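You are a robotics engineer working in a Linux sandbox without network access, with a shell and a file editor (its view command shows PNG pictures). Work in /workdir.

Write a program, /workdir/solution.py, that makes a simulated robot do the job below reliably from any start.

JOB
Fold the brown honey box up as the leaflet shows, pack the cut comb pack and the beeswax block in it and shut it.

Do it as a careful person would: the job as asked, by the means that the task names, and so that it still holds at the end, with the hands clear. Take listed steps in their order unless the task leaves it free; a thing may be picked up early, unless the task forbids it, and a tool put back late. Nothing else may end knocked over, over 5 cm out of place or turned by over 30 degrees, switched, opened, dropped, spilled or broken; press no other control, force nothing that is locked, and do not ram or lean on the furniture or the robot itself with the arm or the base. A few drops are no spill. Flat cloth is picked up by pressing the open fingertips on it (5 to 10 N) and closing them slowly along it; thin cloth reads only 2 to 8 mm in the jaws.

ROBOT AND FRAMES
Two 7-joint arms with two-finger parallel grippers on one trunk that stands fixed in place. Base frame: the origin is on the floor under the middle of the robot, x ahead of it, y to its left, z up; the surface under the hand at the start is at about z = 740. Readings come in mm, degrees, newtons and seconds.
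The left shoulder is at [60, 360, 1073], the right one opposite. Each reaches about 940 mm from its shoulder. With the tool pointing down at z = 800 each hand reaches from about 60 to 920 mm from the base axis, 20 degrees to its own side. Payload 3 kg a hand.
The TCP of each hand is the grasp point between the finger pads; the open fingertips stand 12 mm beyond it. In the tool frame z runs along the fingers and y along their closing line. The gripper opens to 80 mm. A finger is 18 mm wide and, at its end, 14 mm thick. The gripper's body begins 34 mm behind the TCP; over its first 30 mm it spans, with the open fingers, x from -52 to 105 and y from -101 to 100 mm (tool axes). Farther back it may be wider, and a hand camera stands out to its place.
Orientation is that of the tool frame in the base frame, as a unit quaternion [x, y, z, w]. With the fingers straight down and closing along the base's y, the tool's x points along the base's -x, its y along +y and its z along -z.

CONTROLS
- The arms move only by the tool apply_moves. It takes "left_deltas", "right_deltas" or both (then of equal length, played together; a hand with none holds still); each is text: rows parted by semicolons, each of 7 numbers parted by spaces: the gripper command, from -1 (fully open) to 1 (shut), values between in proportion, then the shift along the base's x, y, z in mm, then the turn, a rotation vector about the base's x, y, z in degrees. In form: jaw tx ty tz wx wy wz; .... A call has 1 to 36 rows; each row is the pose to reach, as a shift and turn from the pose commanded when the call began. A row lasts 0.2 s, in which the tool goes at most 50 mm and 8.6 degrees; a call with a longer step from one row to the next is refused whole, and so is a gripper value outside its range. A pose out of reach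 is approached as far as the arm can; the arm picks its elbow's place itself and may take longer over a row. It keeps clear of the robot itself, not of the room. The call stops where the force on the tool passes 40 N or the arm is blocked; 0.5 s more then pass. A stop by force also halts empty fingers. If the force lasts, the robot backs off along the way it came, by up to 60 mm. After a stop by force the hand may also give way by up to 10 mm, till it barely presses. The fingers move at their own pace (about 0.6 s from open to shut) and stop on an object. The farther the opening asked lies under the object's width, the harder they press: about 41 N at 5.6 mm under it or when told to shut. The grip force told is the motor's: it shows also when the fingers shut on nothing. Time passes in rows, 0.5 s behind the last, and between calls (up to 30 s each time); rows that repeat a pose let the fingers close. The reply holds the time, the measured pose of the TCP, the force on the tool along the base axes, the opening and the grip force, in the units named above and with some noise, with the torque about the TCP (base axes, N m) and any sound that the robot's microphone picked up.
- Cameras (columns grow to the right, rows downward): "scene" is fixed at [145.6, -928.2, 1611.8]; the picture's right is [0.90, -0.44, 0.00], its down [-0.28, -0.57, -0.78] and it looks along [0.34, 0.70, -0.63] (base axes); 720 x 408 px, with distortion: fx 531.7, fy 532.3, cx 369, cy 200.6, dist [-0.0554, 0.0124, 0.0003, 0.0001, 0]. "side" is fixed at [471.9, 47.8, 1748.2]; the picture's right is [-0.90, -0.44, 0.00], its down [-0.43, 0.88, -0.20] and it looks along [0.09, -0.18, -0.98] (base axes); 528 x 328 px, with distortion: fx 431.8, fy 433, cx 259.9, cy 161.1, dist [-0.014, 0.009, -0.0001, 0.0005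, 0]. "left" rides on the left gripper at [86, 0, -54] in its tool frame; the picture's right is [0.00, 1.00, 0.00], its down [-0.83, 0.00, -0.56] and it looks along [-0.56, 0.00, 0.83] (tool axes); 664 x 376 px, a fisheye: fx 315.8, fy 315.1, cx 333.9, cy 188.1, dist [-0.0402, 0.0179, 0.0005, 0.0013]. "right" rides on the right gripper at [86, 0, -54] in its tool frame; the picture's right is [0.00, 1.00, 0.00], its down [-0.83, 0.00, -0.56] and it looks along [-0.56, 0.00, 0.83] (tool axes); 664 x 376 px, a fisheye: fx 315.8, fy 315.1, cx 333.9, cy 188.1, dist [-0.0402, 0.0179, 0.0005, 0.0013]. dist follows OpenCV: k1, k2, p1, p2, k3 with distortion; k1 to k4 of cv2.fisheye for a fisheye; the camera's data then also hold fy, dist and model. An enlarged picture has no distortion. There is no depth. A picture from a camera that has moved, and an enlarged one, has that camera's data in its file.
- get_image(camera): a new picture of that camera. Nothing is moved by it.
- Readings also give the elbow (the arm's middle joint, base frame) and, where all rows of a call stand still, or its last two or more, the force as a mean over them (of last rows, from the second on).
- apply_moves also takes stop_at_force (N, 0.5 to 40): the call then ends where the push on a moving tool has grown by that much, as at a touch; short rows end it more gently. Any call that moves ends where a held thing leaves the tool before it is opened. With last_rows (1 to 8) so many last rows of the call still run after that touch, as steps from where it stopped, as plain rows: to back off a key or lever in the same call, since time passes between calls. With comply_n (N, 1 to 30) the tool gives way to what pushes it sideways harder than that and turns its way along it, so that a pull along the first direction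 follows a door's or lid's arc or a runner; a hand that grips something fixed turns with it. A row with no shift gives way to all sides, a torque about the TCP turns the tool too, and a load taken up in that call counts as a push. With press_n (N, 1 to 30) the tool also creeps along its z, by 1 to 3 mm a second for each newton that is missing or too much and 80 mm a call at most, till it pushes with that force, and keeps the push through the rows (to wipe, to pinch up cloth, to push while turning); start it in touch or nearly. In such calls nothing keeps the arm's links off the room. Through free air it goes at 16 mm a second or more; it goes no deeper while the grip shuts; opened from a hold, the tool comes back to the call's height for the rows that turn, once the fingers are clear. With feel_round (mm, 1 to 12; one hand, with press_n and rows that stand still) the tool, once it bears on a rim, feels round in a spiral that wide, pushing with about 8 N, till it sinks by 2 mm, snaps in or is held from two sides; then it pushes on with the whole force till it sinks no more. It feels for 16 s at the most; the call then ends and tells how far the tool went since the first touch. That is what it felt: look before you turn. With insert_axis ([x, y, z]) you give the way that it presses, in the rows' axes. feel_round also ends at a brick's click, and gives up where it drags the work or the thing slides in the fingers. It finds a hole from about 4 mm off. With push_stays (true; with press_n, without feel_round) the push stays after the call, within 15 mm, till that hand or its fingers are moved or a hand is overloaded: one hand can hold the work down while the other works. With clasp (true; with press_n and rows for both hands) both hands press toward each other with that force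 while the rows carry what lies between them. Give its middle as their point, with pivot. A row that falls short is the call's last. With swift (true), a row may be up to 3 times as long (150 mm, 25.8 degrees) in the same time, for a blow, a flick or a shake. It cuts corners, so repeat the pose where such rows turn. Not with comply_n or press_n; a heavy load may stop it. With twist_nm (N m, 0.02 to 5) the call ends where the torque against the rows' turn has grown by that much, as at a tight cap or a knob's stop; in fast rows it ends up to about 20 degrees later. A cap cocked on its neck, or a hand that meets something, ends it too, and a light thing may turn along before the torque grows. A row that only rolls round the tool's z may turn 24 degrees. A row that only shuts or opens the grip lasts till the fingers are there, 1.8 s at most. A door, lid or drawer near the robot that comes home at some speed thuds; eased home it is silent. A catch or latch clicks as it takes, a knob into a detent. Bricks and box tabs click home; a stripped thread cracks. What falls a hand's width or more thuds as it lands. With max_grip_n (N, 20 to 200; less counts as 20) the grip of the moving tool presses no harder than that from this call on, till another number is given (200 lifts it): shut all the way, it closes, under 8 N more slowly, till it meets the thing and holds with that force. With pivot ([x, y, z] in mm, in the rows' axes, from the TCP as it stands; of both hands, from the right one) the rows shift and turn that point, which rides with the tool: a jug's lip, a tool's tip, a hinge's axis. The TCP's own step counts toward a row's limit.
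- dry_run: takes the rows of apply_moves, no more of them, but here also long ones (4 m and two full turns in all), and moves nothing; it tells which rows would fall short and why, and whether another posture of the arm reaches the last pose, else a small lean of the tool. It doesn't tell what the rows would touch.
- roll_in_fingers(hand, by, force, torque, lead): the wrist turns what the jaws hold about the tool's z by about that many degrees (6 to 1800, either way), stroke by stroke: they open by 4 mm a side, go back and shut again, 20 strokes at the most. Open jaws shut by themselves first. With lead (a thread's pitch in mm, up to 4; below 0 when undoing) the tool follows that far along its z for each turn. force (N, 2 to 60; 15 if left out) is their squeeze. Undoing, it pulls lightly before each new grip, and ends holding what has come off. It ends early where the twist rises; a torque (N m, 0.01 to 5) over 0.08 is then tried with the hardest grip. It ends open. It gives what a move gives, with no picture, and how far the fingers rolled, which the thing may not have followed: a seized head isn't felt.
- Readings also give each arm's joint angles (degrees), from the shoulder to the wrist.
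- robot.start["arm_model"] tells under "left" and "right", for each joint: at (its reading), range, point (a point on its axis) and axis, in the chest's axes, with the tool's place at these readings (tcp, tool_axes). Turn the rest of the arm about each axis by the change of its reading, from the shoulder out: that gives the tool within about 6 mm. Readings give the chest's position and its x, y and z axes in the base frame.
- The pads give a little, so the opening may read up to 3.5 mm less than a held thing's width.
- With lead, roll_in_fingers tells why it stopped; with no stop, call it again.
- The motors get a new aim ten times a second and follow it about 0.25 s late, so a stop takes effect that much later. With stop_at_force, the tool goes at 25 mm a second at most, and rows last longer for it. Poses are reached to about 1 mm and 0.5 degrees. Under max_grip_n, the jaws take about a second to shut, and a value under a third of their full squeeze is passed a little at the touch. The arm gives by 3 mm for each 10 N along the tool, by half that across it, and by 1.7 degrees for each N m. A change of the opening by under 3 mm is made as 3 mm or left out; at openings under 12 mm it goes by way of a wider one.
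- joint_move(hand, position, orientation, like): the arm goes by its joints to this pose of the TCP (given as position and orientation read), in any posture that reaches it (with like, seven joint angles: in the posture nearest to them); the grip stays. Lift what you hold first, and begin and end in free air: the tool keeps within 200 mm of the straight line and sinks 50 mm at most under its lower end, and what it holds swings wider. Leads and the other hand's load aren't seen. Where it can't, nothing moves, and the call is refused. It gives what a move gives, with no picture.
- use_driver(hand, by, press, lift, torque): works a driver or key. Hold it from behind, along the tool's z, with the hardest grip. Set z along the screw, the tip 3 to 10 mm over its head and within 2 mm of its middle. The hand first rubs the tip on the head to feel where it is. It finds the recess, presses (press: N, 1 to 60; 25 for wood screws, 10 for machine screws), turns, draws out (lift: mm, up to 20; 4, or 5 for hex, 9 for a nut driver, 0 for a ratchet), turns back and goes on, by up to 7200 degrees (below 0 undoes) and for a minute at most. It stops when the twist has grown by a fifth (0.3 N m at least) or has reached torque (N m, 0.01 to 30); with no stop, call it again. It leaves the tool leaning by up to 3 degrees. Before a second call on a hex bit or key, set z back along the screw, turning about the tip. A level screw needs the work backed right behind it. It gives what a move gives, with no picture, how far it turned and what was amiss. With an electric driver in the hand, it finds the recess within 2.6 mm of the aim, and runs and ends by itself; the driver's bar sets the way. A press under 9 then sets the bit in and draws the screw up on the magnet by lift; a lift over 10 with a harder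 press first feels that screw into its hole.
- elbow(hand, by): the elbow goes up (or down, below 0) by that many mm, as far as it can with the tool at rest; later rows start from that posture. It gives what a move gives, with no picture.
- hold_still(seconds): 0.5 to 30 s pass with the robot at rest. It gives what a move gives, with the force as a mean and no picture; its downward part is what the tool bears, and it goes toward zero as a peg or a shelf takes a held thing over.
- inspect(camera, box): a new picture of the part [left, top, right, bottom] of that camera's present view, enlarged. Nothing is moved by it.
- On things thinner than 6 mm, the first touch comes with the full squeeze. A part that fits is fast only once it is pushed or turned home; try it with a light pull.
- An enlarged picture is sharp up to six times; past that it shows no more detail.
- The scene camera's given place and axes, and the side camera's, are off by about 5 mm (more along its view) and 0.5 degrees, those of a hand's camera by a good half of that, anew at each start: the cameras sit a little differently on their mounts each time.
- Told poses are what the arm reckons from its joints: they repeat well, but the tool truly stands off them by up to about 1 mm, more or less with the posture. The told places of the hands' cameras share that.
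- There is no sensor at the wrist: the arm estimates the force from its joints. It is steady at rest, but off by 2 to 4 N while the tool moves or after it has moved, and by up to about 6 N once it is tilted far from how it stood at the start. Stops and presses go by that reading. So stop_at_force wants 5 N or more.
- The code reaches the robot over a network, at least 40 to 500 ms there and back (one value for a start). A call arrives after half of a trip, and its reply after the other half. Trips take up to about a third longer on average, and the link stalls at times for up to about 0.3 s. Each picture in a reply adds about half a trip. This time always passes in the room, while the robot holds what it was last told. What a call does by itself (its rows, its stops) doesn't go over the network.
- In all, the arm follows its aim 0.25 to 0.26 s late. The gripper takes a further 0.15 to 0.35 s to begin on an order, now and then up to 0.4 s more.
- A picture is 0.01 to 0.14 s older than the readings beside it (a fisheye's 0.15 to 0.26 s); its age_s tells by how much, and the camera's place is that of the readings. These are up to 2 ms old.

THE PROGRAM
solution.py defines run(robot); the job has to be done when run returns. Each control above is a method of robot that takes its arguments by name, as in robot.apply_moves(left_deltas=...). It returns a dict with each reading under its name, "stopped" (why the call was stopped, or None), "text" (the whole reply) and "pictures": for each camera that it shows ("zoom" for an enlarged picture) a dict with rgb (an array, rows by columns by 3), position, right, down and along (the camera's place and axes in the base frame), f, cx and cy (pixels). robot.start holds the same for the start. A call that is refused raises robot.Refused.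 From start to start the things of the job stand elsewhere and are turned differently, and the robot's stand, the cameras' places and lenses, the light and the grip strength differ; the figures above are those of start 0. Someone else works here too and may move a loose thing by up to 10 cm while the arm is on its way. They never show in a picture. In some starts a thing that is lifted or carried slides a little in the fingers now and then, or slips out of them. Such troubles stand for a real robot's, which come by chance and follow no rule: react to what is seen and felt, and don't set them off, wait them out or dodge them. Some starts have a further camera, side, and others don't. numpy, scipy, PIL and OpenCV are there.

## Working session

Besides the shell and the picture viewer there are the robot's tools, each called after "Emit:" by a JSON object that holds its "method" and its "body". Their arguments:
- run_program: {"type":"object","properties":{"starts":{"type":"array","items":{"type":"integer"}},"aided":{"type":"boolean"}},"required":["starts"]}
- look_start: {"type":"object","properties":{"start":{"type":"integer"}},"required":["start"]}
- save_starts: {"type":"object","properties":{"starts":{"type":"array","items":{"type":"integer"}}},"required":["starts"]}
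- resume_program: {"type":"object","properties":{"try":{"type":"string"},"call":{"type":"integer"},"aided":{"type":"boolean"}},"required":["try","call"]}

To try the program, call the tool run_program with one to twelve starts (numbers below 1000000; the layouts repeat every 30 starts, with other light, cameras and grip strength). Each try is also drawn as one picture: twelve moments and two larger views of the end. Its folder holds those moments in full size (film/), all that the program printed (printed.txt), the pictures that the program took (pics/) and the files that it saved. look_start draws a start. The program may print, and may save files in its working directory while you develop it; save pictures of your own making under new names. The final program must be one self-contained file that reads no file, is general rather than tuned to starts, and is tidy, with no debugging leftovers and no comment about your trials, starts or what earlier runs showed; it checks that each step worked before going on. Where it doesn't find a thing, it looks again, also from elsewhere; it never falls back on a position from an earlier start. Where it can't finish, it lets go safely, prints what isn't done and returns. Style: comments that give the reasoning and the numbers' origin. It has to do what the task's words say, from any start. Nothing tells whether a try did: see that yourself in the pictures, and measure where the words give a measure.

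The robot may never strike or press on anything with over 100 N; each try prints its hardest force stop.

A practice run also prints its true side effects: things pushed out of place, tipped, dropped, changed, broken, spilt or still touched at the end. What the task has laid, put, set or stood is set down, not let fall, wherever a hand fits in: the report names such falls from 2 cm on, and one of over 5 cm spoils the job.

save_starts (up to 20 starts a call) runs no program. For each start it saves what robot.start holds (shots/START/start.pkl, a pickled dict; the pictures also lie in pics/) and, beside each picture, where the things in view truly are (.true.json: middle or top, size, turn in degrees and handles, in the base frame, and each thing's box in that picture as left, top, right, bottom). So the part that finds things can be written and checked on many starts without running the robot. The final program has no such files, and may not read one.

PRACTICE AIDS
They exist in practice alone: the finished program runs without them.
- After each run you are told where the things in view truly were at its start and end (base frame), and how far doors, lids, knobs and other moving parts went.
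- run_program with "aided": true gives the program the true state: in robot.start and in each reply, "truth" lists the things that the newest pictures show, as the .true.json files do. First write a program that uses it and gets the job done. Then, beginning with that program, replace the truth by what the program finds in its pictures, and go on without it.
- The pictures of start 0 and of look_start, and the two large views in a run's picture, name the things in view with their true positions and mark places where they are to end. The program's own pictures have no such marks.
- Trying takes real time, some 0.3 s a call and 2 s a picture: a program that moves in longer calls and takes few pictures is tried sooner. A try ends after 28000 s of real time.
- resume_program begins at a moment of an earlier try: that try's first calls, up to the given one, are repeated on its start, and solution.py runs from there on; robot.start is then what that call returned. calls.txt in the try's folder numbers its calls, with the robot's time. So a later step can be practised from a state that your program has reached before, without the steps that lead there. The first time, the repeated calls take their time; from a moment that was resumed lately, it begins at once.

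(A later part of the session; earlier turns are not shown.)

```bash
cd /workdir; ls; cat lib.py; cat st1.py; cat exp/e9.py; ls runs
```

```text
exp
lib.py
mk.sh
pics
runs
shots
solution.py
st1.py
start0
tools
view
import numpy as np, cv2, pickle
from scipy.spatial.transform import Rotation as Rot, Slerp
np.set_printoptions(precision=1, suppress=True, linewidth=160)
HANDS=('left','right')
def unit(v):
    v=np.asarray(v,float); return v/np.linalg.norm(v)
def rot(axis,deg): return Rot.from_rotvec(unit(axis)*np.radians(deg)).as_matrix()
def frame(z,x):
    z=unit(z); x=np.asarray(x,float); x=unit(x-z*(x@z)); return np.column_stack([x,np.cross(z,x),z])
DOWN=frame([0,0,-1],[-1,0,0])
class Bot:
    def __init__(s,robot):
        s.r=robot; s.last=robot.start; s.cmd={}; s.jaw={}; s.truth={}; s.n=0
        for h in HANDS:
            s.cmd[h]=s.pose(h); g=s.last[h+'_finger_gap']; s.jaw[h]=1.0 if g<1 else 1-g/40
        s.note(robot.start)
    def note(s,r):
        if 'left_position' in r or 'right_position' in r: s.last={**s.last,**r}
        t=r.get('truth')
        if t:
            t=t['things'] if isinstance(t,dict) else t
            s.fresh=set()
            for x in t:
                k=x['name'].replace('brown honey box ',''); s.truth[k]=x; s.fresh.add(k)
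        return r
    def pose(s,h): return np.array(s.last[h+'_position'],float),Rot.from_quat(s.last[h+'_orientation']).as_matrix()
    def force(s,h): return np.array(s.last[h+'_force'],float)
    def gap(s,h): return s.last[h+'_finger_gap']
    def text(s,h,rows):
        p0,R0=s.cmd[h]
        return '; '.join('%.3f '%j+' '.join('%.2f'%v for v in np.r_[p-p0,np.degrees(Rot.from_matrix(R@R0.T).as_rotvec())]) for p,R,j in rows)
    def play(s,rows,**kw):
        n=len(next(iter(rows.values())))
        for i in range(0,n,36):
            part={h:rows[h][i:i+36] for h in rows}
            r=s.note(s.r.apply_moves(**{h+'_deltas':s.text(h,part[h]) for h in part},**kw)); s.n+=1
            for h in part:
                s.cmd[h]=part[h][-1][:2]; s.jaw[h]=part[h][-1][2]
                if r['stopped'] or 'press_n' in kw or 'comply_n' in kw: s.cmd[h]=s.pose(h)
            if r['stopped']:
                'asked' in r['stopped'] or print('  STOP:',r['stopped'][11:70]); break
        return r
    def rows(s,paths,mm=40,deg=8):
        # paths: hand -> list of (p,R[,jaw]); all lists equally long
        cur={h:(*s.cmd[h],s.jaw[h]) for h in paths}; out={h:[] for h in paths}
        for k in range(len(next(iter(paths.values())))):
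            nx={}
            for h in paths:
                w=paths[h][k]; 
                if w is None: w=cur[h]
                nx[h]=(np.asarray(w[0],float),w[1],w[2] if len(w)>2 else cur[h][2])
            n=max(1,*[int(np.ceil(max(np.linalg.norm(nx[h][0]-cur[h][0])/mm,np.degrees(Rot.from_matrix(nx[h][1]@cur[h][1].T).magnitude())/deg)-1e-6)) for h in paths])
            for h in paths:
                w=Rot.from_matrix(nx[h][1]@cur[h][1].T).as_rotvec()
                for i in range(1,n+1):
                    t=i/n; out[h].append((cur[h][0]*(1-t)+nx[h][0]*t,Rot.from_rotvec(w*t).as_matrix()@cur[h][1],nx[h][2]))
            cur=nx
        return out
    def go(s,h,*path,mm=40,deg=8,**kw): return s.play(s.rows({h:list(path)},mm,deg),**kw)
    def go2(s,L,R,mm=40,deg=8,**kw): return s.play(s.rows({'left':L,'right':R},mm,deg),**kw)
    def pic(s,c): return s.note(s.r.get_image(camera=c))['pictures'][c]
    def zoom(s,c,box): return s.note(s.r.inspect(camera=c,box=[int(v) for v in box]))['pictures']['zoom']
    def angles(s): return {k:round(v['now'],1) for k,v in s.truth.items() if 'now' in v and k in s.fresh}
def project(pic,P):
    P=np.asarray(P,float); d=P-pic['position']
    x,y,z=d@np.array(pic['right']),d@np.array(pic['down']),d@np.array(pic['along'])
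    k=pic.get('dist'); 
    if pic.get('model')=='fisheye':
        r=np.hypot(x,y)+1e-9; t=np.arctan2(r,z); td=t*(1+k[0]*t**2+k[1]*t**4+k[2]*t**6+k[3]*t**8); a,b=x/r*td,y/r*td
    else:
        a,b=x/z,y/z
        if k is not None:
            r2=a*a+b*b; g=1+k[0]*r2+k[1]*r2**2+k[4]*r2**3
            a,b=a*g+2*k[2]*a*b+k[3]*(r2+2*a*a),b*g+k[2]*(r2+2*b*b)+2*k[3]*a*b
    return np.stack([pic['cx']+pic['f']*a,pic['cy']+pic.get('fy',pic['f'])*b],-1)
def zoom_at(b,cam,P,half):
    pic=b.r.start['pictures'][cam] if cam in('scene','side') and cam in b.r.start['pictures'] else b.pic(cam)
    u,v=project(pic,P); H,W=pic['rgb'].shape[:2]
    w=half*pic['f']/np.linalg.norm(np.asarray(P)-pic['position']); h=w*H/W
    return b.zoom(cam,[max(0,u-w),max(0,v-h),min(W,u+w),min(H,v+h)])
class Box:
    def __init__(s,c,yaw):
        s.c=np.array([c[0],c[1],740.0]); s.yaw=yaw; s.R=rot([0,0,1],yaw)
    def p(s,*q): return s.c+s.R@np.array(q if len(q)==3 else q[0],float)
    def d(s,*q): return s.R@np.array(q if len(q)==3 else q[0],float)
    def loc(s,P): return s.R.T@(np.asarray(P,float)-s.c)
    def hand(s,az,lean=0,roll=0):
        # camera towards azimuth az (box frame); lean>0 tips the wrist towards the camera's side
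        x=np.array([np.cos(np.radians(az)),np.sin(np.radians(az)),0]); R=frame([0,0,-1],x)
        return s.R@R@rot([0,1,0],-lean)@rot([1,0,0],roll)
def truebox(b):
    t=b.truth['brown honey box']; c=np.array(t['centre'],float); yaw=t['yaw']
    return Box(c,yaw)
def at(P,R,q): return np.asarray(P,float)-R@np.asarray(q,float)
def rep(b,tag,B=None):
    t=b.truth['brown honey box']
    print(tag,'t',b.last['time_s'],'FL',b.force('left'),'FR',b.force('right'),'box',t['centre'],t['yaw'],t['tilt'],{k:v for k,v in b.angles().items() if abs(v)>0.25})
def J(g): return float(np.clip(1-g/40,-1,1))
UP=np.array([0,0,1.0]); TIP=12.3
def cs(a): return np.cos(np.radians(a)),np.sin(np.radians(a))
class Curl:
    """H: hinge point on the table, u: outward, cam: camera direction (along the hinge)"""
    def __init__(s,H,u,cam,L): s.H,s.u,s.L=H,u,L; s.R0=frame(-UP,cam); s.ax=np.cross(u,UP)
    def pose(s,phi,g,d,z,gc=None):
        Q=rot(s.ax,phi); P=s.H-d*s.u+z*UP
        return P+Q@((14+g/2)*s.u+TIP*UP),Q@s.R0,J(g if gc is None else gc)
    def solve(s,th,c,d,phimax=90):
        from scipy.optimize import brentq
        phi=min(phimax,brentq(lambda f:s.L*cs(th-f)[1]-d*cs(f)[1]-c,-20,60))
        g=s.L*cs(th-phi)[0]+d*cs(phi)[0]-14+1.5*cs(th-phi)[1]
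        return phi,g
HOME={'left':([430,330,980],frame(-UP,[0,1,0])),'right':([430,-330,980],frame(-UP,[0,-1,0]))}
SG={'left':1,'right':-1}
def yawed(az): c,s_=cs(az); return frame(-UP,[c,s_,0])
def wrap(a,m=360): return (a+m/2)%m-m/2
def tb(b):
    t=b.truth['brown honey box']; return t
def carry(b,h,name,to):
    t=b.truth[name]; c=np.array(t['centre'],float); out=90*SG[h]
    az=out+wrap(t['yaw']-out+SG[h]*-30,180)+SG[h]*30; R=yawed(az); z=740+t['size'][2]-11+TIP
    p=np.r_[c[:2],z]; b.go(h,(np.r_[c[:2],900],R,-1),(p+20*UP,R)); b.go(h,(p,R),mm=10)
    b.go(h,(p,R,1),max_grip_n=20); print(name,'gap',b.gap(h))
    R2=yawed(out); q=np.r_[to,z]
    b.go(h,(p+90*UP,R),(q+90*UP,R2),(q+6*UP,R2)); b.go(h,(q,R2),mm=1.5); b.go(h,(q,R2,-1),max_grip_n=200); b.go(h,(q+150*UP,R2),HOME[h])
def drag(b,B,G):
    turn=wrap(G.yaw-B.yaw); h='right' if B.c[1]<60 else 'left'; az=90*SG[h]-turn/2
    p=B.p(0,30,TIP); q=G.p(0,30,TIP); R=yawed(az)
    b.go(h,(p+100*UP,R,-1),(p+8*UP,R)); b.go(h,(p-1*UP,R),mm=1.2)
    b.go(h,((p+q)/2-UP,yawed(az+turn/2)),(q-UP,yawed(az+turn)),mm=12,deg=5); print('drag F',b.force(h))
    b.go(h,(q+100*UP,yawed(az+turn)),HOME[h])
def hover(b,h,B,X,Y,z=12,g=80):
    return (B.p(X,Y,z+TIP),B.hand(90*SG[h]),J(g))
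def press(b,h,B,X,Y,n=22,g=80):
    b.go(h,hover(b,h,B,X,Y,6,g)); b.go(h,hover(b,h,B,X,Y,2.5-n/3.3,g),mm=1.3)
def ang(b,*names): return ' '.join('%s %.0f'%(k,b.truth[k]['now']) for k in names if k in b.truth)
def boxat(b,B): t=tb(b); return '[box %s yaw %.0f tilt %.0f]'%(B.loc(t['centre']),t['yaw'],t['tilt'])
def lift_edge(b,h,C,d,name,top=18):
    Z=-6.5; f0=-0.8; g=C.L+d-14
    b.go(h,C.pose(f0,g+7,d+3.5,60),C.pose(f0,g+7,d+3.5,6)); b.go(h,C.pose(f0,g+7,d+3.5,Z),mm=1.0)
    b.go(h,*[C.pose(f0,g+7,d+3.5,Z,g-6)]*2); f1=b.last[h+'_finger_force']
    for k in range(4):
        p0=b.cmd[h]; q=p0[1].T@(C.H-(d+1.5)*C.u+Z*UP-p0[0]); piv=p0[0]+p0[1]@q
        b.go(h,*[(at(piv,rot(C.ax,f)@C.R0,q),rot(C.ax,f)@C.R0) for f in np.linspace(f0,top,13)[1:]])
        f2=b.last[h+'_finger_force']; a=ang(b,name); g2=b.gap(h)
        b.go(h,*[C.pose(top,g+7,d+1.5,Z)]*3); b.go(h,C.pose(0,g+7,d+1.5,Z),deg=3)
        print('lift',f1,f2,g2,a,'->',ang(b,name))
        if f2>1: return True
        b.go(h,*[C.pose(f0,g+7,d+1.5,Z,g-6)]*2)
def fold_flat(b,h,C,d,name,B,holder,over=150,wait=5,r=32):
    Z=-6.5
    lift_edge(b,h,C,d,name,top=16)
    d+=1.5; th0=8; c=C.L*cs(th0)[1]
    f,g=C.solve(th0,c,d); b.go(h,*[C.pose(0,g,d,Z,g-3)]*2)
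    S=[C.solve(th,c,d,25) for th in np.linspace(th0,88,30)]
    b.go(h,*[C.pose(f,g,d,Z,g-3) for f,g in S]); print('up',ang(b,name),boxat(b,B))
    holder()
    f,g=S[-1]; g-=3; path=[]
    for th in np.linspace(92,over,16):
        phi=np.interp(th,[92,115],[f,0]); Q=rot(C.ax,phi); c_,s_=cs(th)
        tip=C.H+(r*c_+1.5*s_)*C.u+(1.5+r*s_-1.5*c_)*UP
        path.append((tip+Q@(-g/2*C.u+TIP*UP),Q@C.R0))
    b.go(h,*path,deg=4); a=ang(b,name); F=b.force(h); b.note(b.r.hold_still(seconds=wait))
    p,R=b.cmd[h]; b.go(h,(p+30*UP+22*C.u,R),(p+60*UP+25*C.u,R),mm=8); print('over',a,F,'->',ang(b,name),boxat(b,B))
def side(b,B,sx):
    name=('right' if sx>0 else 'left')+' side'
    b.go('left',hover(b,'left',B,0,140,60),hover(b,'left',B,0,140,10))
    C=Curl(B.p(sx*76.5,0,0),B.d(sx,0,0),B.d(0,-1,0),43)
    fold_flat(b,'right',C,44,name,B,lambda:press(b,'left',B,0,140))
def ear(b,B,sx,sy,end=14,wait=4):
    h='left' if sy>0 else 'right'; name=('right' if sx>0 else 'left')+(' back ear' if sy>0 else ' front ear')
    R=B.hand(90*sy); z=14
    def P(x,y,g,zz=z): # x,y: middle of the pushing finger's pad face
        return (B.p(sx*(x+g/2),sy*y,zz+TIP),R,J(g))
    g=44
    b.go(h,P(108,92,g,70),P(108,92,g),mm=25)
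    b.go(h,P(88,92,g),P(70,90,g),P(55,80,g),P(44,66,g),P(38,52,g),P(38,30,g),mm=6); a=ang(b,name)
    b.go(h,*[P(79-g,28,g) for g in np.linspace(41,end,10)],P(79-end,28,end)); a2=ang(b,name,name.split()[0]+' side'),b.gap(h),b.last[h+'_finger_force']
    b.note(b.r.hold_still(seconds=wait))
    b.go(h,*[P(80-g,28,g) for g in np.linspace(end,50,6)],P(30,28,50,70),mm=15); print('ear',a,a2,'->',ang(b,name,name.split()[0]+' side'),boxat(b,B))
G=Box([460,-45],0)
def setup(b):
    b.go2([(*HOME['left'],-1)],[(*HOME['right'],-1)]); b.pic('side')
    carry(b,'left','cut comb pack',[420,450]); carry(b,'right','beeswax block',[420,-450])
    for k in range(3):
        b.pic('side'); B=truebox(b); print(B.c,B.yaw)
        if abs(B.yaw)<3 and np.linalg.norm(B.c-G.c)<8: break
        drag(b,B,G)
def run(robot):
    b=Bot(robot); setup(b)
    for sx in (1,-1): side(b,truebox(b),sx)
    B=truebox(b)
    for sx in (1,-1): ear(b,B,sx,-1)
    b.go('left',hover(b,'left',B,0,140,70))
    b.go('right',hover(b,'right',B,0,-132,70)); press(b,'right',B,0,-132)
    for sx in (1,-1): ear(b,B,sx,1)
    b.go2([HOME['left']],[hover(b,'right',B,0,-132,70)]); b.go('right',HOME['right'])
    zoom_at(b,'scene',B.p(0,30,20),200)
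003_start6
004_start5
005_start5
006_start5
007_start5
008_start5
009_start5
010_start5
011_start5
012_start5
013_start5
014_start5
```

View /workdir/start0/pics/000_scene.png

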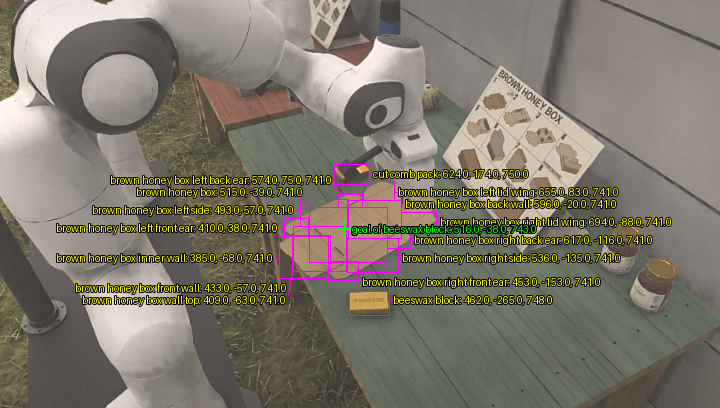

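```bash
cd /workdir; ls view runs/014_start5 runs/014_start5/*/; cat runs/014_start5/printed.txt; cat shots/5/pics/*scene*.true.json | head -c 5000
```

```text
runs/014_start5:
calls.txt
film
film.png
pics
printed.txt
solution.py

runs/014_start5/film/:
00_0s.png
01_20s.png
02_37s.png
03_56s.png
04_75s.png
05_97s.png
06_118s.png
07_141s.png
08_166s.png
09_198s.png
10_240s.png
11_273s.png

runs/014_start5/pics/:
000_left.json
000_left.png
000_right.json
000_right.png
000_scene.json
000_scene.png
000_side.json
000_side.png
002_side.json
002_side.png
021_side.json
021_side.png
029_side.json
029_side.png
036_side.json
036_side.png
144_zoom.json
144_zoom.png

view:
a.png
rect.png
scenes.png
cut comb pack gap 55.3
beeswax block gap 47.5
[481. -61. 740.] -90.0
drag F [ 2.5 -0.8  7.9]
[461. -54. 740.] -80.0
drag F [ 0.2 -1.4  8.3]
[453. -52. 740.] -72.0
drag F [ 0.8 -4.2  7.7]
  STOP: row 1 (right hand): the force on the tool passed its limit 
lift 0.4 0.1 67.4 right side 0 -> right side 0
  STOP: row 2 (right hand): the force on the tool passed its limit 
lift 0.4 0.1 67.1 right side 0 -> right side 0
lift 0.4 0.0 67.0 right side 0 -> right side 0
lift 0.4 0.2 67.0 right side 0 -> right side 0
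up right side 0 [box [-7.6  0.4  1. ] yaw -64 tilt 0]
over right side 0 [ 1.6 -0.7 -3.1] -> right side 0 [box [-6.3  0.8  2. ] yaw -64 tilt 0]
lift 0.1 0.0 67.0 left side 0 -> left side 0
lift 0.1 0.1 67.0 left side 0 -> left side 0
lift 0.1 0.0 67.0 left side 0 -> left side 0
lift 0.1 0.1 67.0 left side 0 -> left side 0
up left side 0 [box [-1.3 -0.5  2. ] yaw -64 tilt 0]
over left side 0 [-0.3  0.6 -1.3] -> left side 0 [box [-0.9  0.4  2. ] yaw -64 tilt 0]
ear right front ear 0 ('right front ear 0 right side 0', 14.2, 0.1) -> right front ear 0 right side 0 [box [ 0.9 -0.4  2. ] yaw -64 tilt 0]
ear left front ear 0 ('left front ear 0 left side 0', 14.2, 0.1) -> left front ear 0 left side 0 [box [ 0.9 -0.4  2. ] yaw -64 tilt 0]
ear right back ear 0 ('right back ear 0 right side 0', 14.2, 0.1) -> right back ear 0 right side 0 [box [ 0.9 -0.4  2. ] yaw -64 tilt 0]
ear left back ear 0 ('left back ear 0 left side 0', 14.1, 0.0) -> left back ear 0 left side 0 [box [ 0.9 -0.4  2. ] yaw -64 tilt 0]
{"time_s": 0.0, "things": [{"name": "brown honey box", "centre": [481.0, -61.0, 741.0], "size": [153.0, 123.0, 3.0], "yaw": -90.0, "tilt": 0, "foot_top_z": [740.0, 743.0], "box": [322, 220, 405, 290]}, {"name": "cut comb pack", "centre": [527.0, 220.0, 750.0], "size": [82.0, 56.0, 20.0], "yaw": -14.0, "tilt": 0, "foot_top_z": [740.0, 760.0], "box": [320, 158, 354, 179]}, {"name": "brown honey box inside", "top": [483.0, -61.0, 743.0], "size": [126.0, 86.0], "yaw": -90.0}, {"name": "beeswax block", "centre": [529.0, -324.0, 748.0], "size": [80.0, 48.0, 17.0], "yaw": 92.0, "tilt": 0, "foot_top_z": [740.0, 757.0], "box": [422, 323, 472, 376]}, {"name": "brown honey box left lid wing", "centre": [645.0, 28.0, 741.0], "handles": [[654.0, 39.0, 741.0]], "moves": "turns", "axis": [1.0, 0.01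, 0.0], "pivot": [642.0, 12.0, 741.0], "now": 0.0, "shut_open": [90.0, 0.0], "box": [395, 197, 435, 216]}, {"name": "brown honey box left back ear", "centre": [563.0, 38.0, 741.0], "handles": [[581.0, 29.0, 741.0]], "moves": "turns", "axis": [0.01, -1.0, 0.0], "pivot": [539.0, 38.0, 741.0], "now": 0.0, "shut_open": [90.0, 0.0], "box": [366, 207, 393, 220]}, {"name": "brown honey box left side", "centre": [481.0, 37.0, 741.0], "moves": "turns", "axis": [1.0, 0.01, 0.0], "pivot": [481.0, 16.0, 741.0], "now": 0.0, "shut_open": [90.0, 0.0], "box": [316, 209, 373, 236]}, {"name": "brown honey box right back ear", "centre": [565.0, -158.0, 741.0], "handles": [[583.0, -154.0, 741.0]], "moves": "turns", "axis": [0.01, -1.0, 0.0], "pivot": [540.0, -159.0, 741.0], "now": 0.0, "shut_open": [90.0, 0.0], "box": [404, 264, 434, 286]}, {"name": "brown honey box lid", "centre": [643.0, -60.0, 741.0], "moves": "turns", "axis": [0.01, -1.0, 0.0], "pivot": [586.0, -60.0, 741.0], "now": -0.0, "shut_open": [90.0, 0.0], "box": [393, 204, 471, 263]}, {"name": "brown honey box back wall", "centre": [565.0, -60.0, 741.0], "moves": "turns", "axis": [0.01, -1.0, 0.0], "pivot": [543.0, -61.0, 741.0], "now": -0.0, "shut_open": [90.0, 0.0], "box": [374, 215, 425, 270]}, {"name": "brown honey box right side", "centre": [482.0, -159.0, 741.0], "moves": "turns", "axis": [-1.0, -0.01, 0.0], "pivot": [482.0, -137.0, 741.0], "now": 0.0, "shut_open": [90.0, 0.0], "box": [348, 270, 414, 307]}, {"name": "brown honey box lid flap", "centre": [716.0, -59.0, 741.0], "handles": [[726.0, -59.0, 741.0]], "moves": "turns", "axis": [0.01, -1.0, 0.0], "pivot": [699.0, -59.0, 741.0], "now": 0.0, "shut_open": [90.0, 0.0], "box": [439, 204, 481, 245]}, {"name": "brown honey box right lid wing", "centre": [646.0, -148.0,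 741.0], "handles": [[656.0, -159.0, 741.0]], "moves": "turns", "axis": [-1.0, -0.01, 0.0], "pivot": [643.0, -132.0, 741.0], "now": 0.0, "shut_open": [90.0, 0.0], "box": [427, 247, 472, 268]}, {"name": "leaflet", "centre": [885.0, -42.0, 873.0], "size": [420.0, 193.0, 265.0], "yaw": -87.0, "tilt": 0, "foot_top_z": [740.0, 1005.0], "box": [437, 82, 654, 276]}, {"name": "brown honey box left front ear", "centre": [395.0, 36.0, 741.0], "handles": [[374.0, 27.0, 741.0]], "moves": "turns", "axis": [-0.01, 1.0, 0.0], "pivot": [422.0, 37.0, 741.0], "now": -0.0, "shut_open": [90.0, 0.0], "box": [293, 224, 322, 243]}, {"name": "brown honey box right front ear", "centre": [397.0, -160.0, 741.0], "handles": [[376.0, -155.0, 741.0]], "moves": "turns", "axis": [-0.01, 1.0, 0.0], "pivot": [424.0, -160.0, 741.0], "now": -0.0, "shut_open": [90.0, 0.0], "box": [321, 290, 356, 313]}]}
```

```bash
cd /workdir; cat tools/summ.py | head -40; python3 tools/summ.py; cat runs/014_start5/calls.txt | cut -c1-150 | sed -n 34,50p
```

```text
import json,glob,pickle
for s in range(30):
    T={}
    cams=[]
    for f in sorted(glob.glob(f'shots/{s}/pics/*.true.json')):
        cams.append(f.split('_')[-1].split('.')[0])
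        for t in json.load(open(f))['things']: T[t['name']]=t
    st=pickle.load(open(f'shots/{s}/start.pkl','rb'))
    print(s,cams, 'L',st['left_position'],'R',st['right_position'])
    for n,t in T.items():
        if 'size' in t: print('    ',n,t.get('centre',t.get('top')),t['size'],t['yaw'])
0 ['left', 'right', 'scene', 'side'] L [497.7, 189.0, 984.5] R [531.6, -234.5, 1012.1]
     brown honey box [515.0, -39.0, 741.0] [153.0, 123.0, 3.0] -77.0
     cut comb pack [624.0, 174.0, 750.0] [82.0, 56.0, 20.0] 3.0
     brown honey box inside [516.0, -38.0, 743.0] [126.0, 86.0] -77.0
     beeswax block [462.0, -265.0, 748.0] [80.0, 48.0, 17.0] 157.0
1 ['left', 'right', 'scene', 'side'] L [460.3, 303.9, 994.0] R [649.9, -116.5, 1031.7]
     brown honey box [507.0, 98.0, 741.0] [153.0, 123.0, 3.0] -113.0
     cut comb pack [499.0, 313.0, 750.0] [82.0, 56.0, 20.0] -132.0
     brown honey box inside [508.0, 98.0, 743.0] [126.0, 86.0] -113.0
     beeswax block [479.0, -99.0, 748.0] [80.0, 48.0, 17.0] -107.0
     lid [920.0, -260.0, 832.0] [60.0, 59.0, 14.0] -78.0
2 ['left', 'right', 'scene', 'side'] L [539.0, 273.7, 984.0] R [568.6, -277.8, 1018.1]
     brown honey box [577.0, -33.0, 741.0] [153.0, 123.0, 3.0] -58.0
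     cut comb pack [516.0, 313.0, 750.0] [82.0, 56.0, 20.0] -32.0
     brown honey box inside [579.0, -32.0, 743.0] [126.0, 86.0] -58.0
     beeswax block [757.0, -168.0, 748.0] [80.0, 48.0, 17.0] -11.0
3 ['left', 'right', 'scene', 'side'] L [460.3, 293.4, 980.5] R [571.8, -151.1, 1052.9]
     brown honey box [538.0, 86.0, 741.0] [153.0, 123.0, 3.0] -99.0
     cut comb pack [524.0, 250.0, 750.0] [82.0, 56.0, 20.0] -168.0
     brown honey box inside [539.0, 86.0, 743.0] [126.0, 86.0] -99.0
     beeswax block [471.0, -151.0, 748.0] [80.0, 48.0, 17.0] -34.0
4 ['left', 'right', 'scene', 'side'] L [680.1, 2.6, 994.1] R [421.2, -388.2, 1060.6]
     brown honey box [445.0, -176.0, 741.0] [153.0, 123.0, 3.0] -86.0
     cut comb pack [444.0, 139.0, 750.0] [82.0, 56.0, 20.0] -93.0
     brown honey box inside [447.0, -176.0, 743.0] [126.0, 86.0] -86.0
     beeswax block [389.0, -361.0, 748.0] [80.0, 48.0, 17.0] 20.0
     leaflet [879.0, -62.0, 873.0] [420.0, 193.0, 265.0] -93.0
5 ['left', 'right', 'scene', 'side'] L [620.3, 148.5, 1029.8] R [554.1, -300.9, 1066.2]
     brown honey box [481.0, -61.0, 741.0] [153.0, 123.0, 3.0] -90.0
     cut comb pack [527.0, 220.0, 750.0] [82.0, 56.0, 20.0] -14.0
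     brown honey box inside [483.0, -61.0, 743.0] [126.0, 86.0] -90.0
     beeswax block [529.0, -324.0, 748.0] [80.0, 48.0, 17.0] 92.0
     leaflet [885.0, -42.0, 873.0] [420.0, 193.0, 265.0] -87.0
6 ['left', 'right', 'scene', 'side'] L [398.0, 345.7, 1051.4] R [483.6, -42.3, 1022.7]
     brown honey box [562.0, 153.0, 741.0] [153.0, 123.0, 3.0] 74.0
     cut comb pack [342.0, 330.0, 750.0] [82.0, 56.0, 20.0] -36.0
     brown honey box inside [560.0, 154.0, 743.0] [126.0, 86.0] 74.0
     beeswax block [426.0, -185.0, 748.0] [80.0, 48.0, 17.0] -56.0
7 ['left', 'right', 'scene', 'side'] L [503.9, 347.8, 1005.4] R [591.4, -165.0, 984.7]
     brown honey box [477.0, 108.0, 741.0] [153.0, 123.0, 3.0] 118.0
     cut comb pack [517.0, 340.0, 750.0] [82.0, 56.0, 20.0] 128.0
     brown honey box inside [475.0, 107.0, 743.0] [126.0, 86.0] 118.0
     beeswax block [451.0, -145.0, 748.0] [80.0, 48.0, 17.0] -134.0
     lid [870.0, -260.0, 832.0] [60.0, 59.0, 14.0] -78.0
     honey jar [870.0, -260.0, 788.0] [70.0, 70.0, 96.0] -78.0
8 ['left', 'right', 'scene', 'side'] L [480.6, 189.6, 978.5] R [633.0, -249.7, 1082.5]
     brown honey box [639.0, 39.0, 741.0] [153.0, 123.0, 3.0] 140.0
     cut comb pack [649.0, 354.0, 750.0] [82.0, 56.0, 20.0] -29.0
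     brown honey box inside [638.0, 38.0, 743.0] [126.0, 86.0] 140.0
     beeswax block [573.0, -238.0, 748.0] [80.0, 48.0, 17.0] 68.0
9 ['left', 'right', 'scene', 'side'] L [562.0, 274.4, 1013.5] R [589.7, -112.5, 1066.3]
     brown honey box [619.0, 63.0, 741.0] [153.0, 123.0, 3.0] -89.0
     cut comb pack [568.0, 324.0, 750.0] [82.0, 56.0, 20.0] -132.0
     brown honey box inside [620.0, 63.0, 743.0] [126.0, 86.0] -89.0
     beeswax block [708.0, -135.0, 748.0] [80.0, 48.0, 17.0] 52.0
10 ['left', 'right', 'scene', 'side'] L [397.5, 348.0, 978.6] R [480.2, -65.8, 1041.2]
     brown honey box [540.0, 204.0, 741.0] [153.0, 123.0, 3.0] 62.0
     cut comb pack [707.0, 337.0, 750.0] [82.0, 56.0, 20.0] -136.0
     brown honey box inside [538.0, 205.0, 743.0] [126.0, 86.0] 62.0
     beeswax block [474.0, -95.0, 748.0] [80.0, 48.0, 17.0] -139.0
11 ['left', 'right', 'scene', 'side'] L [476.6, 227.8, 991.1] R [557.6, -162.5, 973.6]
     brown honey box [520.0, 70.0, 741.0] [153.0, 123.0, 3.0] -161.0
     cut comb pack [321.0, 114.0, 750.0] [82.0, 56.0, 20.0] 140.0
     brown honey box inside [521.0, 68.0, 743.0] [126.0, 86.0] -161.0
     beeswax block [379.0, -272.0, 748.0] [80.0, 48.0, 17.0] -4.0
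12 ['left', 'right', 'scene', 'side'] L [576.9, 389.4, 1022.8] R [407.0, -53.7, 1080.9]
     brown honey box [400.0, 83.0, 741.0] [153.0, 123.0, 3.0] -69.0
     cut comb pack [327.0, 283.0, 750.0] [82.0, 56.0, 20.0] -98.0
     brown honey box inside [401.0, 83.0, 743.0] [126.0, 86.0] -69.0
     beeswax block [423.0, -177.0, 748.0] [80.0, 48.0, 17.0] 12.0
     ball of twine [860.0, 510.0, 775.0] [73.0, 73.0, 70.0] -90.0
13 ['left', 'right', 'scene', 'side'] L [617.1, 252.9, 1024.4] R [553.4, -244.2, 1049.9]
     brown honey box [464.0, 21.0, 741.0] [153.0, 123.0, 3.0] -169.0
     cut comb pack [510.0, 227.0, 750.0] [82.0, 56.0, 20.0] 134.0
     brown honey box inside [465.0, 19.0, 743.0] [126.0, 86.0] -169.0
     beeswax block [393.0, -244.0, 748.0] [80.0, 48.0, 17.0] -38.0
     leaflet [778.0, -125.0, 873.0] [420.0, 193.0, 265.0] -104.0
14 ['left', 'right', 'scene', 'side'] L [574.5, 298.6, 1048.4] R [607.4, -173.8, 1056.2]
     brown honey box [489.0, 65.0, 741.0] [153.0, 123.0, 3.0] -116.0
     cut comb pack [482.0, 302.0, 750.0] [82.0, 56.0, 20.0] -37.0
     brown honey box inside [490.0, 64.0, 743.0] [126.0, 86.0] -116.0
     beeswax block [602.0, -248.0, 748.0] [80.0, 48.0, 17.0] -179.0
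     leaflet [865.0, 147.0, 873.0] [420.0, 193.0, 265.0] -83.0
15 ['left', 'right', 'scene', 'side'] L [635.1, 246.7, 1065.7] R [608.4, -320.4, 1016.3]
     brown honey box [490.0, 56.0, 741.0] [153.0, 123.0, 3.0] -107.0
     cut comb pack [677.0, 151.0, 750.0] [82.0, 56.0, 20.0] -176.0
     brown honey box inside [491.0, 55.0, 743.0] [126.0, 86.0] -107.0
     beeswax block [422.0, -243.0, 748.0] [80.0, 48.0, 17.0] -177.0
     lid [950.0, -470.0, 832.0] [60.0, 59.0, 14.0] -110.0
16 ['left', 'right', 'scene', 'side'] L [501.1, 287.0, 1041.7] R [610.4, -188.7, 989.4]
     brown honey box [535.0, 7.0, 741.0] [153.0, 123.0, 3.0] 106.0
     cut comb pack [579.0, 220.0, 750.0] [82.0, 56.0, 20.0] -32.0
     brown honey box inside [533.0, 7.0, 743.0] [126.0, 86.0] 106.0
     beeswax block [522.0, -169.0, 748.0] [80.0, 48.0, 17.0] 171.0
17 ['left', 'right', 'scene', 'side'] L [609.6, 334.8, 1059.3] R [572.8, -195.1, 1080.7]
     brown honey box [425.0, 59.0, 741.0] [153.0, 123.0, 3.0] -109.0
     cut comb pack [515.0, 274.0, 750.0] [82.0, 56.0, 20.0] 113.0
     brown honey box inside [427.0, 59.0, 743.0] [126.0, 86.0] -109.0
     beeswax block [466.0, -137.0, 748.0] [80.0, 48.0, 17.0] -133.0
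     leaflet [778.0, 160.0, 873.0] [420.0, 193.0, 265.0] -76.0
     lid [870.0, -310.0, 832.0] [60.0, 59.0, 14.0] -78.0
     ball of twine [860.0, 510.0, 775.0] [73.0, 73.0, 70.0] -90.0
18 ['left', 'right', 'scene', 'side'] L [527.5, 241.6, 992.2] R [623.4, -315.3, 989.7]
     brown honey box [451.0, -31.0, 741.0] [153.0, 123.0, 3.0] -81.0
     cut comb pack [480.0, 270.0, 750.0] [82.0, 56.0, 20.0] 0.0
     brown honey box inside [453.0, -31.0, 743.0] [126.0, 86.0] -81.0
     beeswax block [431.0, -219.0, 748.0] [80.0, 48.0, 17.0] -26.0
     lid [900.0, -470.0, 832.0] [60.0, 59.0, 14.0] -110.0
     leaflet [809.0, 105.0, 873.0] [420.0, 193.0, 265.0] -82.0
19 ['left', 'right', 'scene', 'side'] L [581.3, 262.7, 1077.3] R [479.1, -207.2, 1011.7]
     brown honey box [438.0, 25.0, 741.0] [153.0, 123.0, 3.0] -111.0
     cut comb pack [588.0, 242.0, 750.0] [82.0, 56.0, 20.0] 56.0
     brown honey box inside [439.0, 24.0, 743.0] [126.0, 86.0] -111.0
     beeswax block [435.0, -240.0, 748.0] [80.0, 48.0, 17.0] 111.0
20 ['left', 'right', 'scene', 'side'] L [570.0, 126.5, 1049.8] R [541.7, -313.5, 1068.2]
     brown honey box [379.0, -36.0, 741.0] [153.0, 123.0, 3.0] -113.0
     cut comb pack [481.0, 194.0, 750.0] [82.0, 56.0, 20.0] 172.0
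     brown honey box inside [380.0, -37.0, 743.0] [126.0, 86.0] -113.0
     beeswax block [341.0, -330.0, 748.0] [80.0, 48.0, 17.0] -169.0
     leaflet [798.0, -21.0, 873.0] [420.0, 193.0, 265.0] -86.0
     lid [850.0, -470.0, 832.0] [60.0, 59.0, 14.0] -110.0
21 ['left', 'right', 'scene', 'side'] L [614.7, 318.2, 1052.3] R [572.0, -211.8, 1002.2]
     brown honey box [472.0, 45.0, 741.0] [153.0, 123.0, 3.0] 102.0
     cut comb pack [326.0, 191.0, 750.0] [82.0, 56.0, 20.0] 67.0
     brown honey box inside [470.0, 45.0, 743.0] [126.0, 86.0] 102.0
     beeswax block [379.0, -202.0, 748.0] [80.0, 48.0, 17.0] 102.0
     leaflet [816.0, 102.0, 873.0] [420.0, 193.0, 265.0] -87.0
     lid [870.0, -360.0, 832.0] [60.0, 59.0, 14.0] -78.0
     ball of twine [860.0, 460.0, 775.0] [73.0, 73.0, 70.0] -90.0
22 ['left', 'right', 'scene', 'side'] L [493.4, 399.2, 1012.5] R [570.8, -127.4, 1025.3]
     brown honey box [468.0, 85.0, 741.0] [153.0, 123.0, 3.0] -79.0
     cut comb pack [522.0, 446.0, 750.0] [82.0, 56.0, 20.0] 14.0
     brown honey box inside [470.0, 86.0, 743.0] [126.0, 86.0] -79.0
     beeswax block [469.0, -136.0, 748.0] [80.0, 48.0, 17.0] -147.0
23 ['left', 'right', 'scene', 'side'] L [561.2, 385.1, 1080.3] R [484.2, -38.3, 1029.2]
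     brown honey box [406.0, 117.0, 741.0] [153.0, 123.0, 3.0] -151.0
     cut comb pack [460.0, 320.0, 750.0] [82.0, 56.0, 20.0] -146.0
     brown honey box inside [407.0, 115.0, 743.0] [126.0, 86.0] -151.0
     beeswax block [314.0, -88.0, 748.0] [80.0, 48.0, 17.0] 129.0
24 ['left', 'right', 'scene', 'side'] L [443.3, 322.2, 995.7] R [481.5, -60.8, 1023.4]
     brown honey box [473.0, 143.0, 741.0] [153.0, 123.0, 3.0] 107.0
     cut comb pack [476.0, 308.0, 750.0] [82.0, 56.0, 20.0] 28.0
     brown honey box inside [471.0, 143.0, 743.0] [126.0, 86.0] 107.0
     beeswax block [470.0, -103.0, 748.0] [80.0, 48.0, 17.0] 88.0
25 ['left', 'right', 'scene', 'side'] L [450.3, 282.3, 1048.0] R [628.1, -162.7, 1051.5]
     brown honey box [587.0, -10.0, 741.0] [153.0, 123.0, 3.0] -165.0
     cut comb pack [478.0, 308.0, 750.0] [82.0, 56.0, 20.0] 175.0
     brown honey box inside [587.0, -12.0, 743.0] [126.0, 86.0] -165.0
     beeswax block [414.0, -60.0, 748.0] [80.0, 48.0, 17.0] -66.0
26 ['left', 'right', 'scene', 'side'] L [510.0, 376.4, 979.4] R [481.4, -58.1, 988.1]
     brown honey box [417.0, 133.0, 741.0] [153.0, 123.0, 3.0] -59.0
     cut comb pack [407.0, 322.0, 750.0] [82.0, 56.0, 20.0] -63.0
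     brown honey box inside [419.0, 134.0, 743.0] [126.0, 86.0] -59.0
     beeswax block [304.0, -71.0, 748.0] [80.0, 48.0, 17.0] 151.0
27 ['left', 'right', 'scene', 'side'] L [590.7, 158.4, 998.5] R [471.7, -215.4, 1022.3]
     brown honey box [550.0, -29.0, 741.0] [153.0, 123.0, 3.0] -54.0
     cut comb pack [577.0, 223.0, 750.0] [82.0, 56.0, 20.0] -73.0
     brown honey box inside [552.0, -28.0, 743.0] [126.0, 86.0] -54.0
     beeswax block [454.0, -324.0, 748.0] [80.0, 48.0, 17.0] 49.0
28 ['left', 'right', 'scene', 'side'] L [556.0, 114.0, 1046.9] R [492.4, -240.1, 1012.4]
     brown honey box [544.0, -92.0, 741.0] [153.0, 123.0, 3.0] 104.0
     cut comb pack [515.0, 209.0, 750.0] [82.0, 56.0, 20.0] 146.0
     brown honey box inside [542.0, -92.0, 743.0] [126.0, 86.0] 104.0
     beeswax block [624.0, -321.0, 748.0] [80.0, 48.0, 17.0] -73.0
29 ['left', 'right', 'scene', 'side'] L [579.6, 287.7, 1027.6] R [629.7, -223.0, 1060.4]
     brown honey box [600.0, -17.0, 741.0] [153.0, 123.0, 3.0] -74.0
     cut comb pack [606.0, 234.0, 750.0] [82.0, 56.0, 20.0] -32.0
     brown honey box inside [602.0, -17.0, 743.0] [126.0, 86.0] -74.0
     beeswax block [471.0, -196.0, 748.0] [80.0, 48.0, 17.0] 176.0
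34 78.7 s apply_moves
35 79.8 s apply_moves
36 82.7 s apply_moves
37 83.9 s apply_moves
38 85.8 s apply_moves
39 86.8 s apply_moves
40 89.9 s apply_moves
41 91.2 s apply_moves
42 93.1 s apply_moves
43 94.1 s apply_moves
44 97.2 s apply_moves
45 98.6 s apply_moves
46 100.4 s apply_moves
47 101.4 s apply_moves
48 104.5 s apply_moves
49 106.1 s apply_moves
50 108.0 s apply_moves
```

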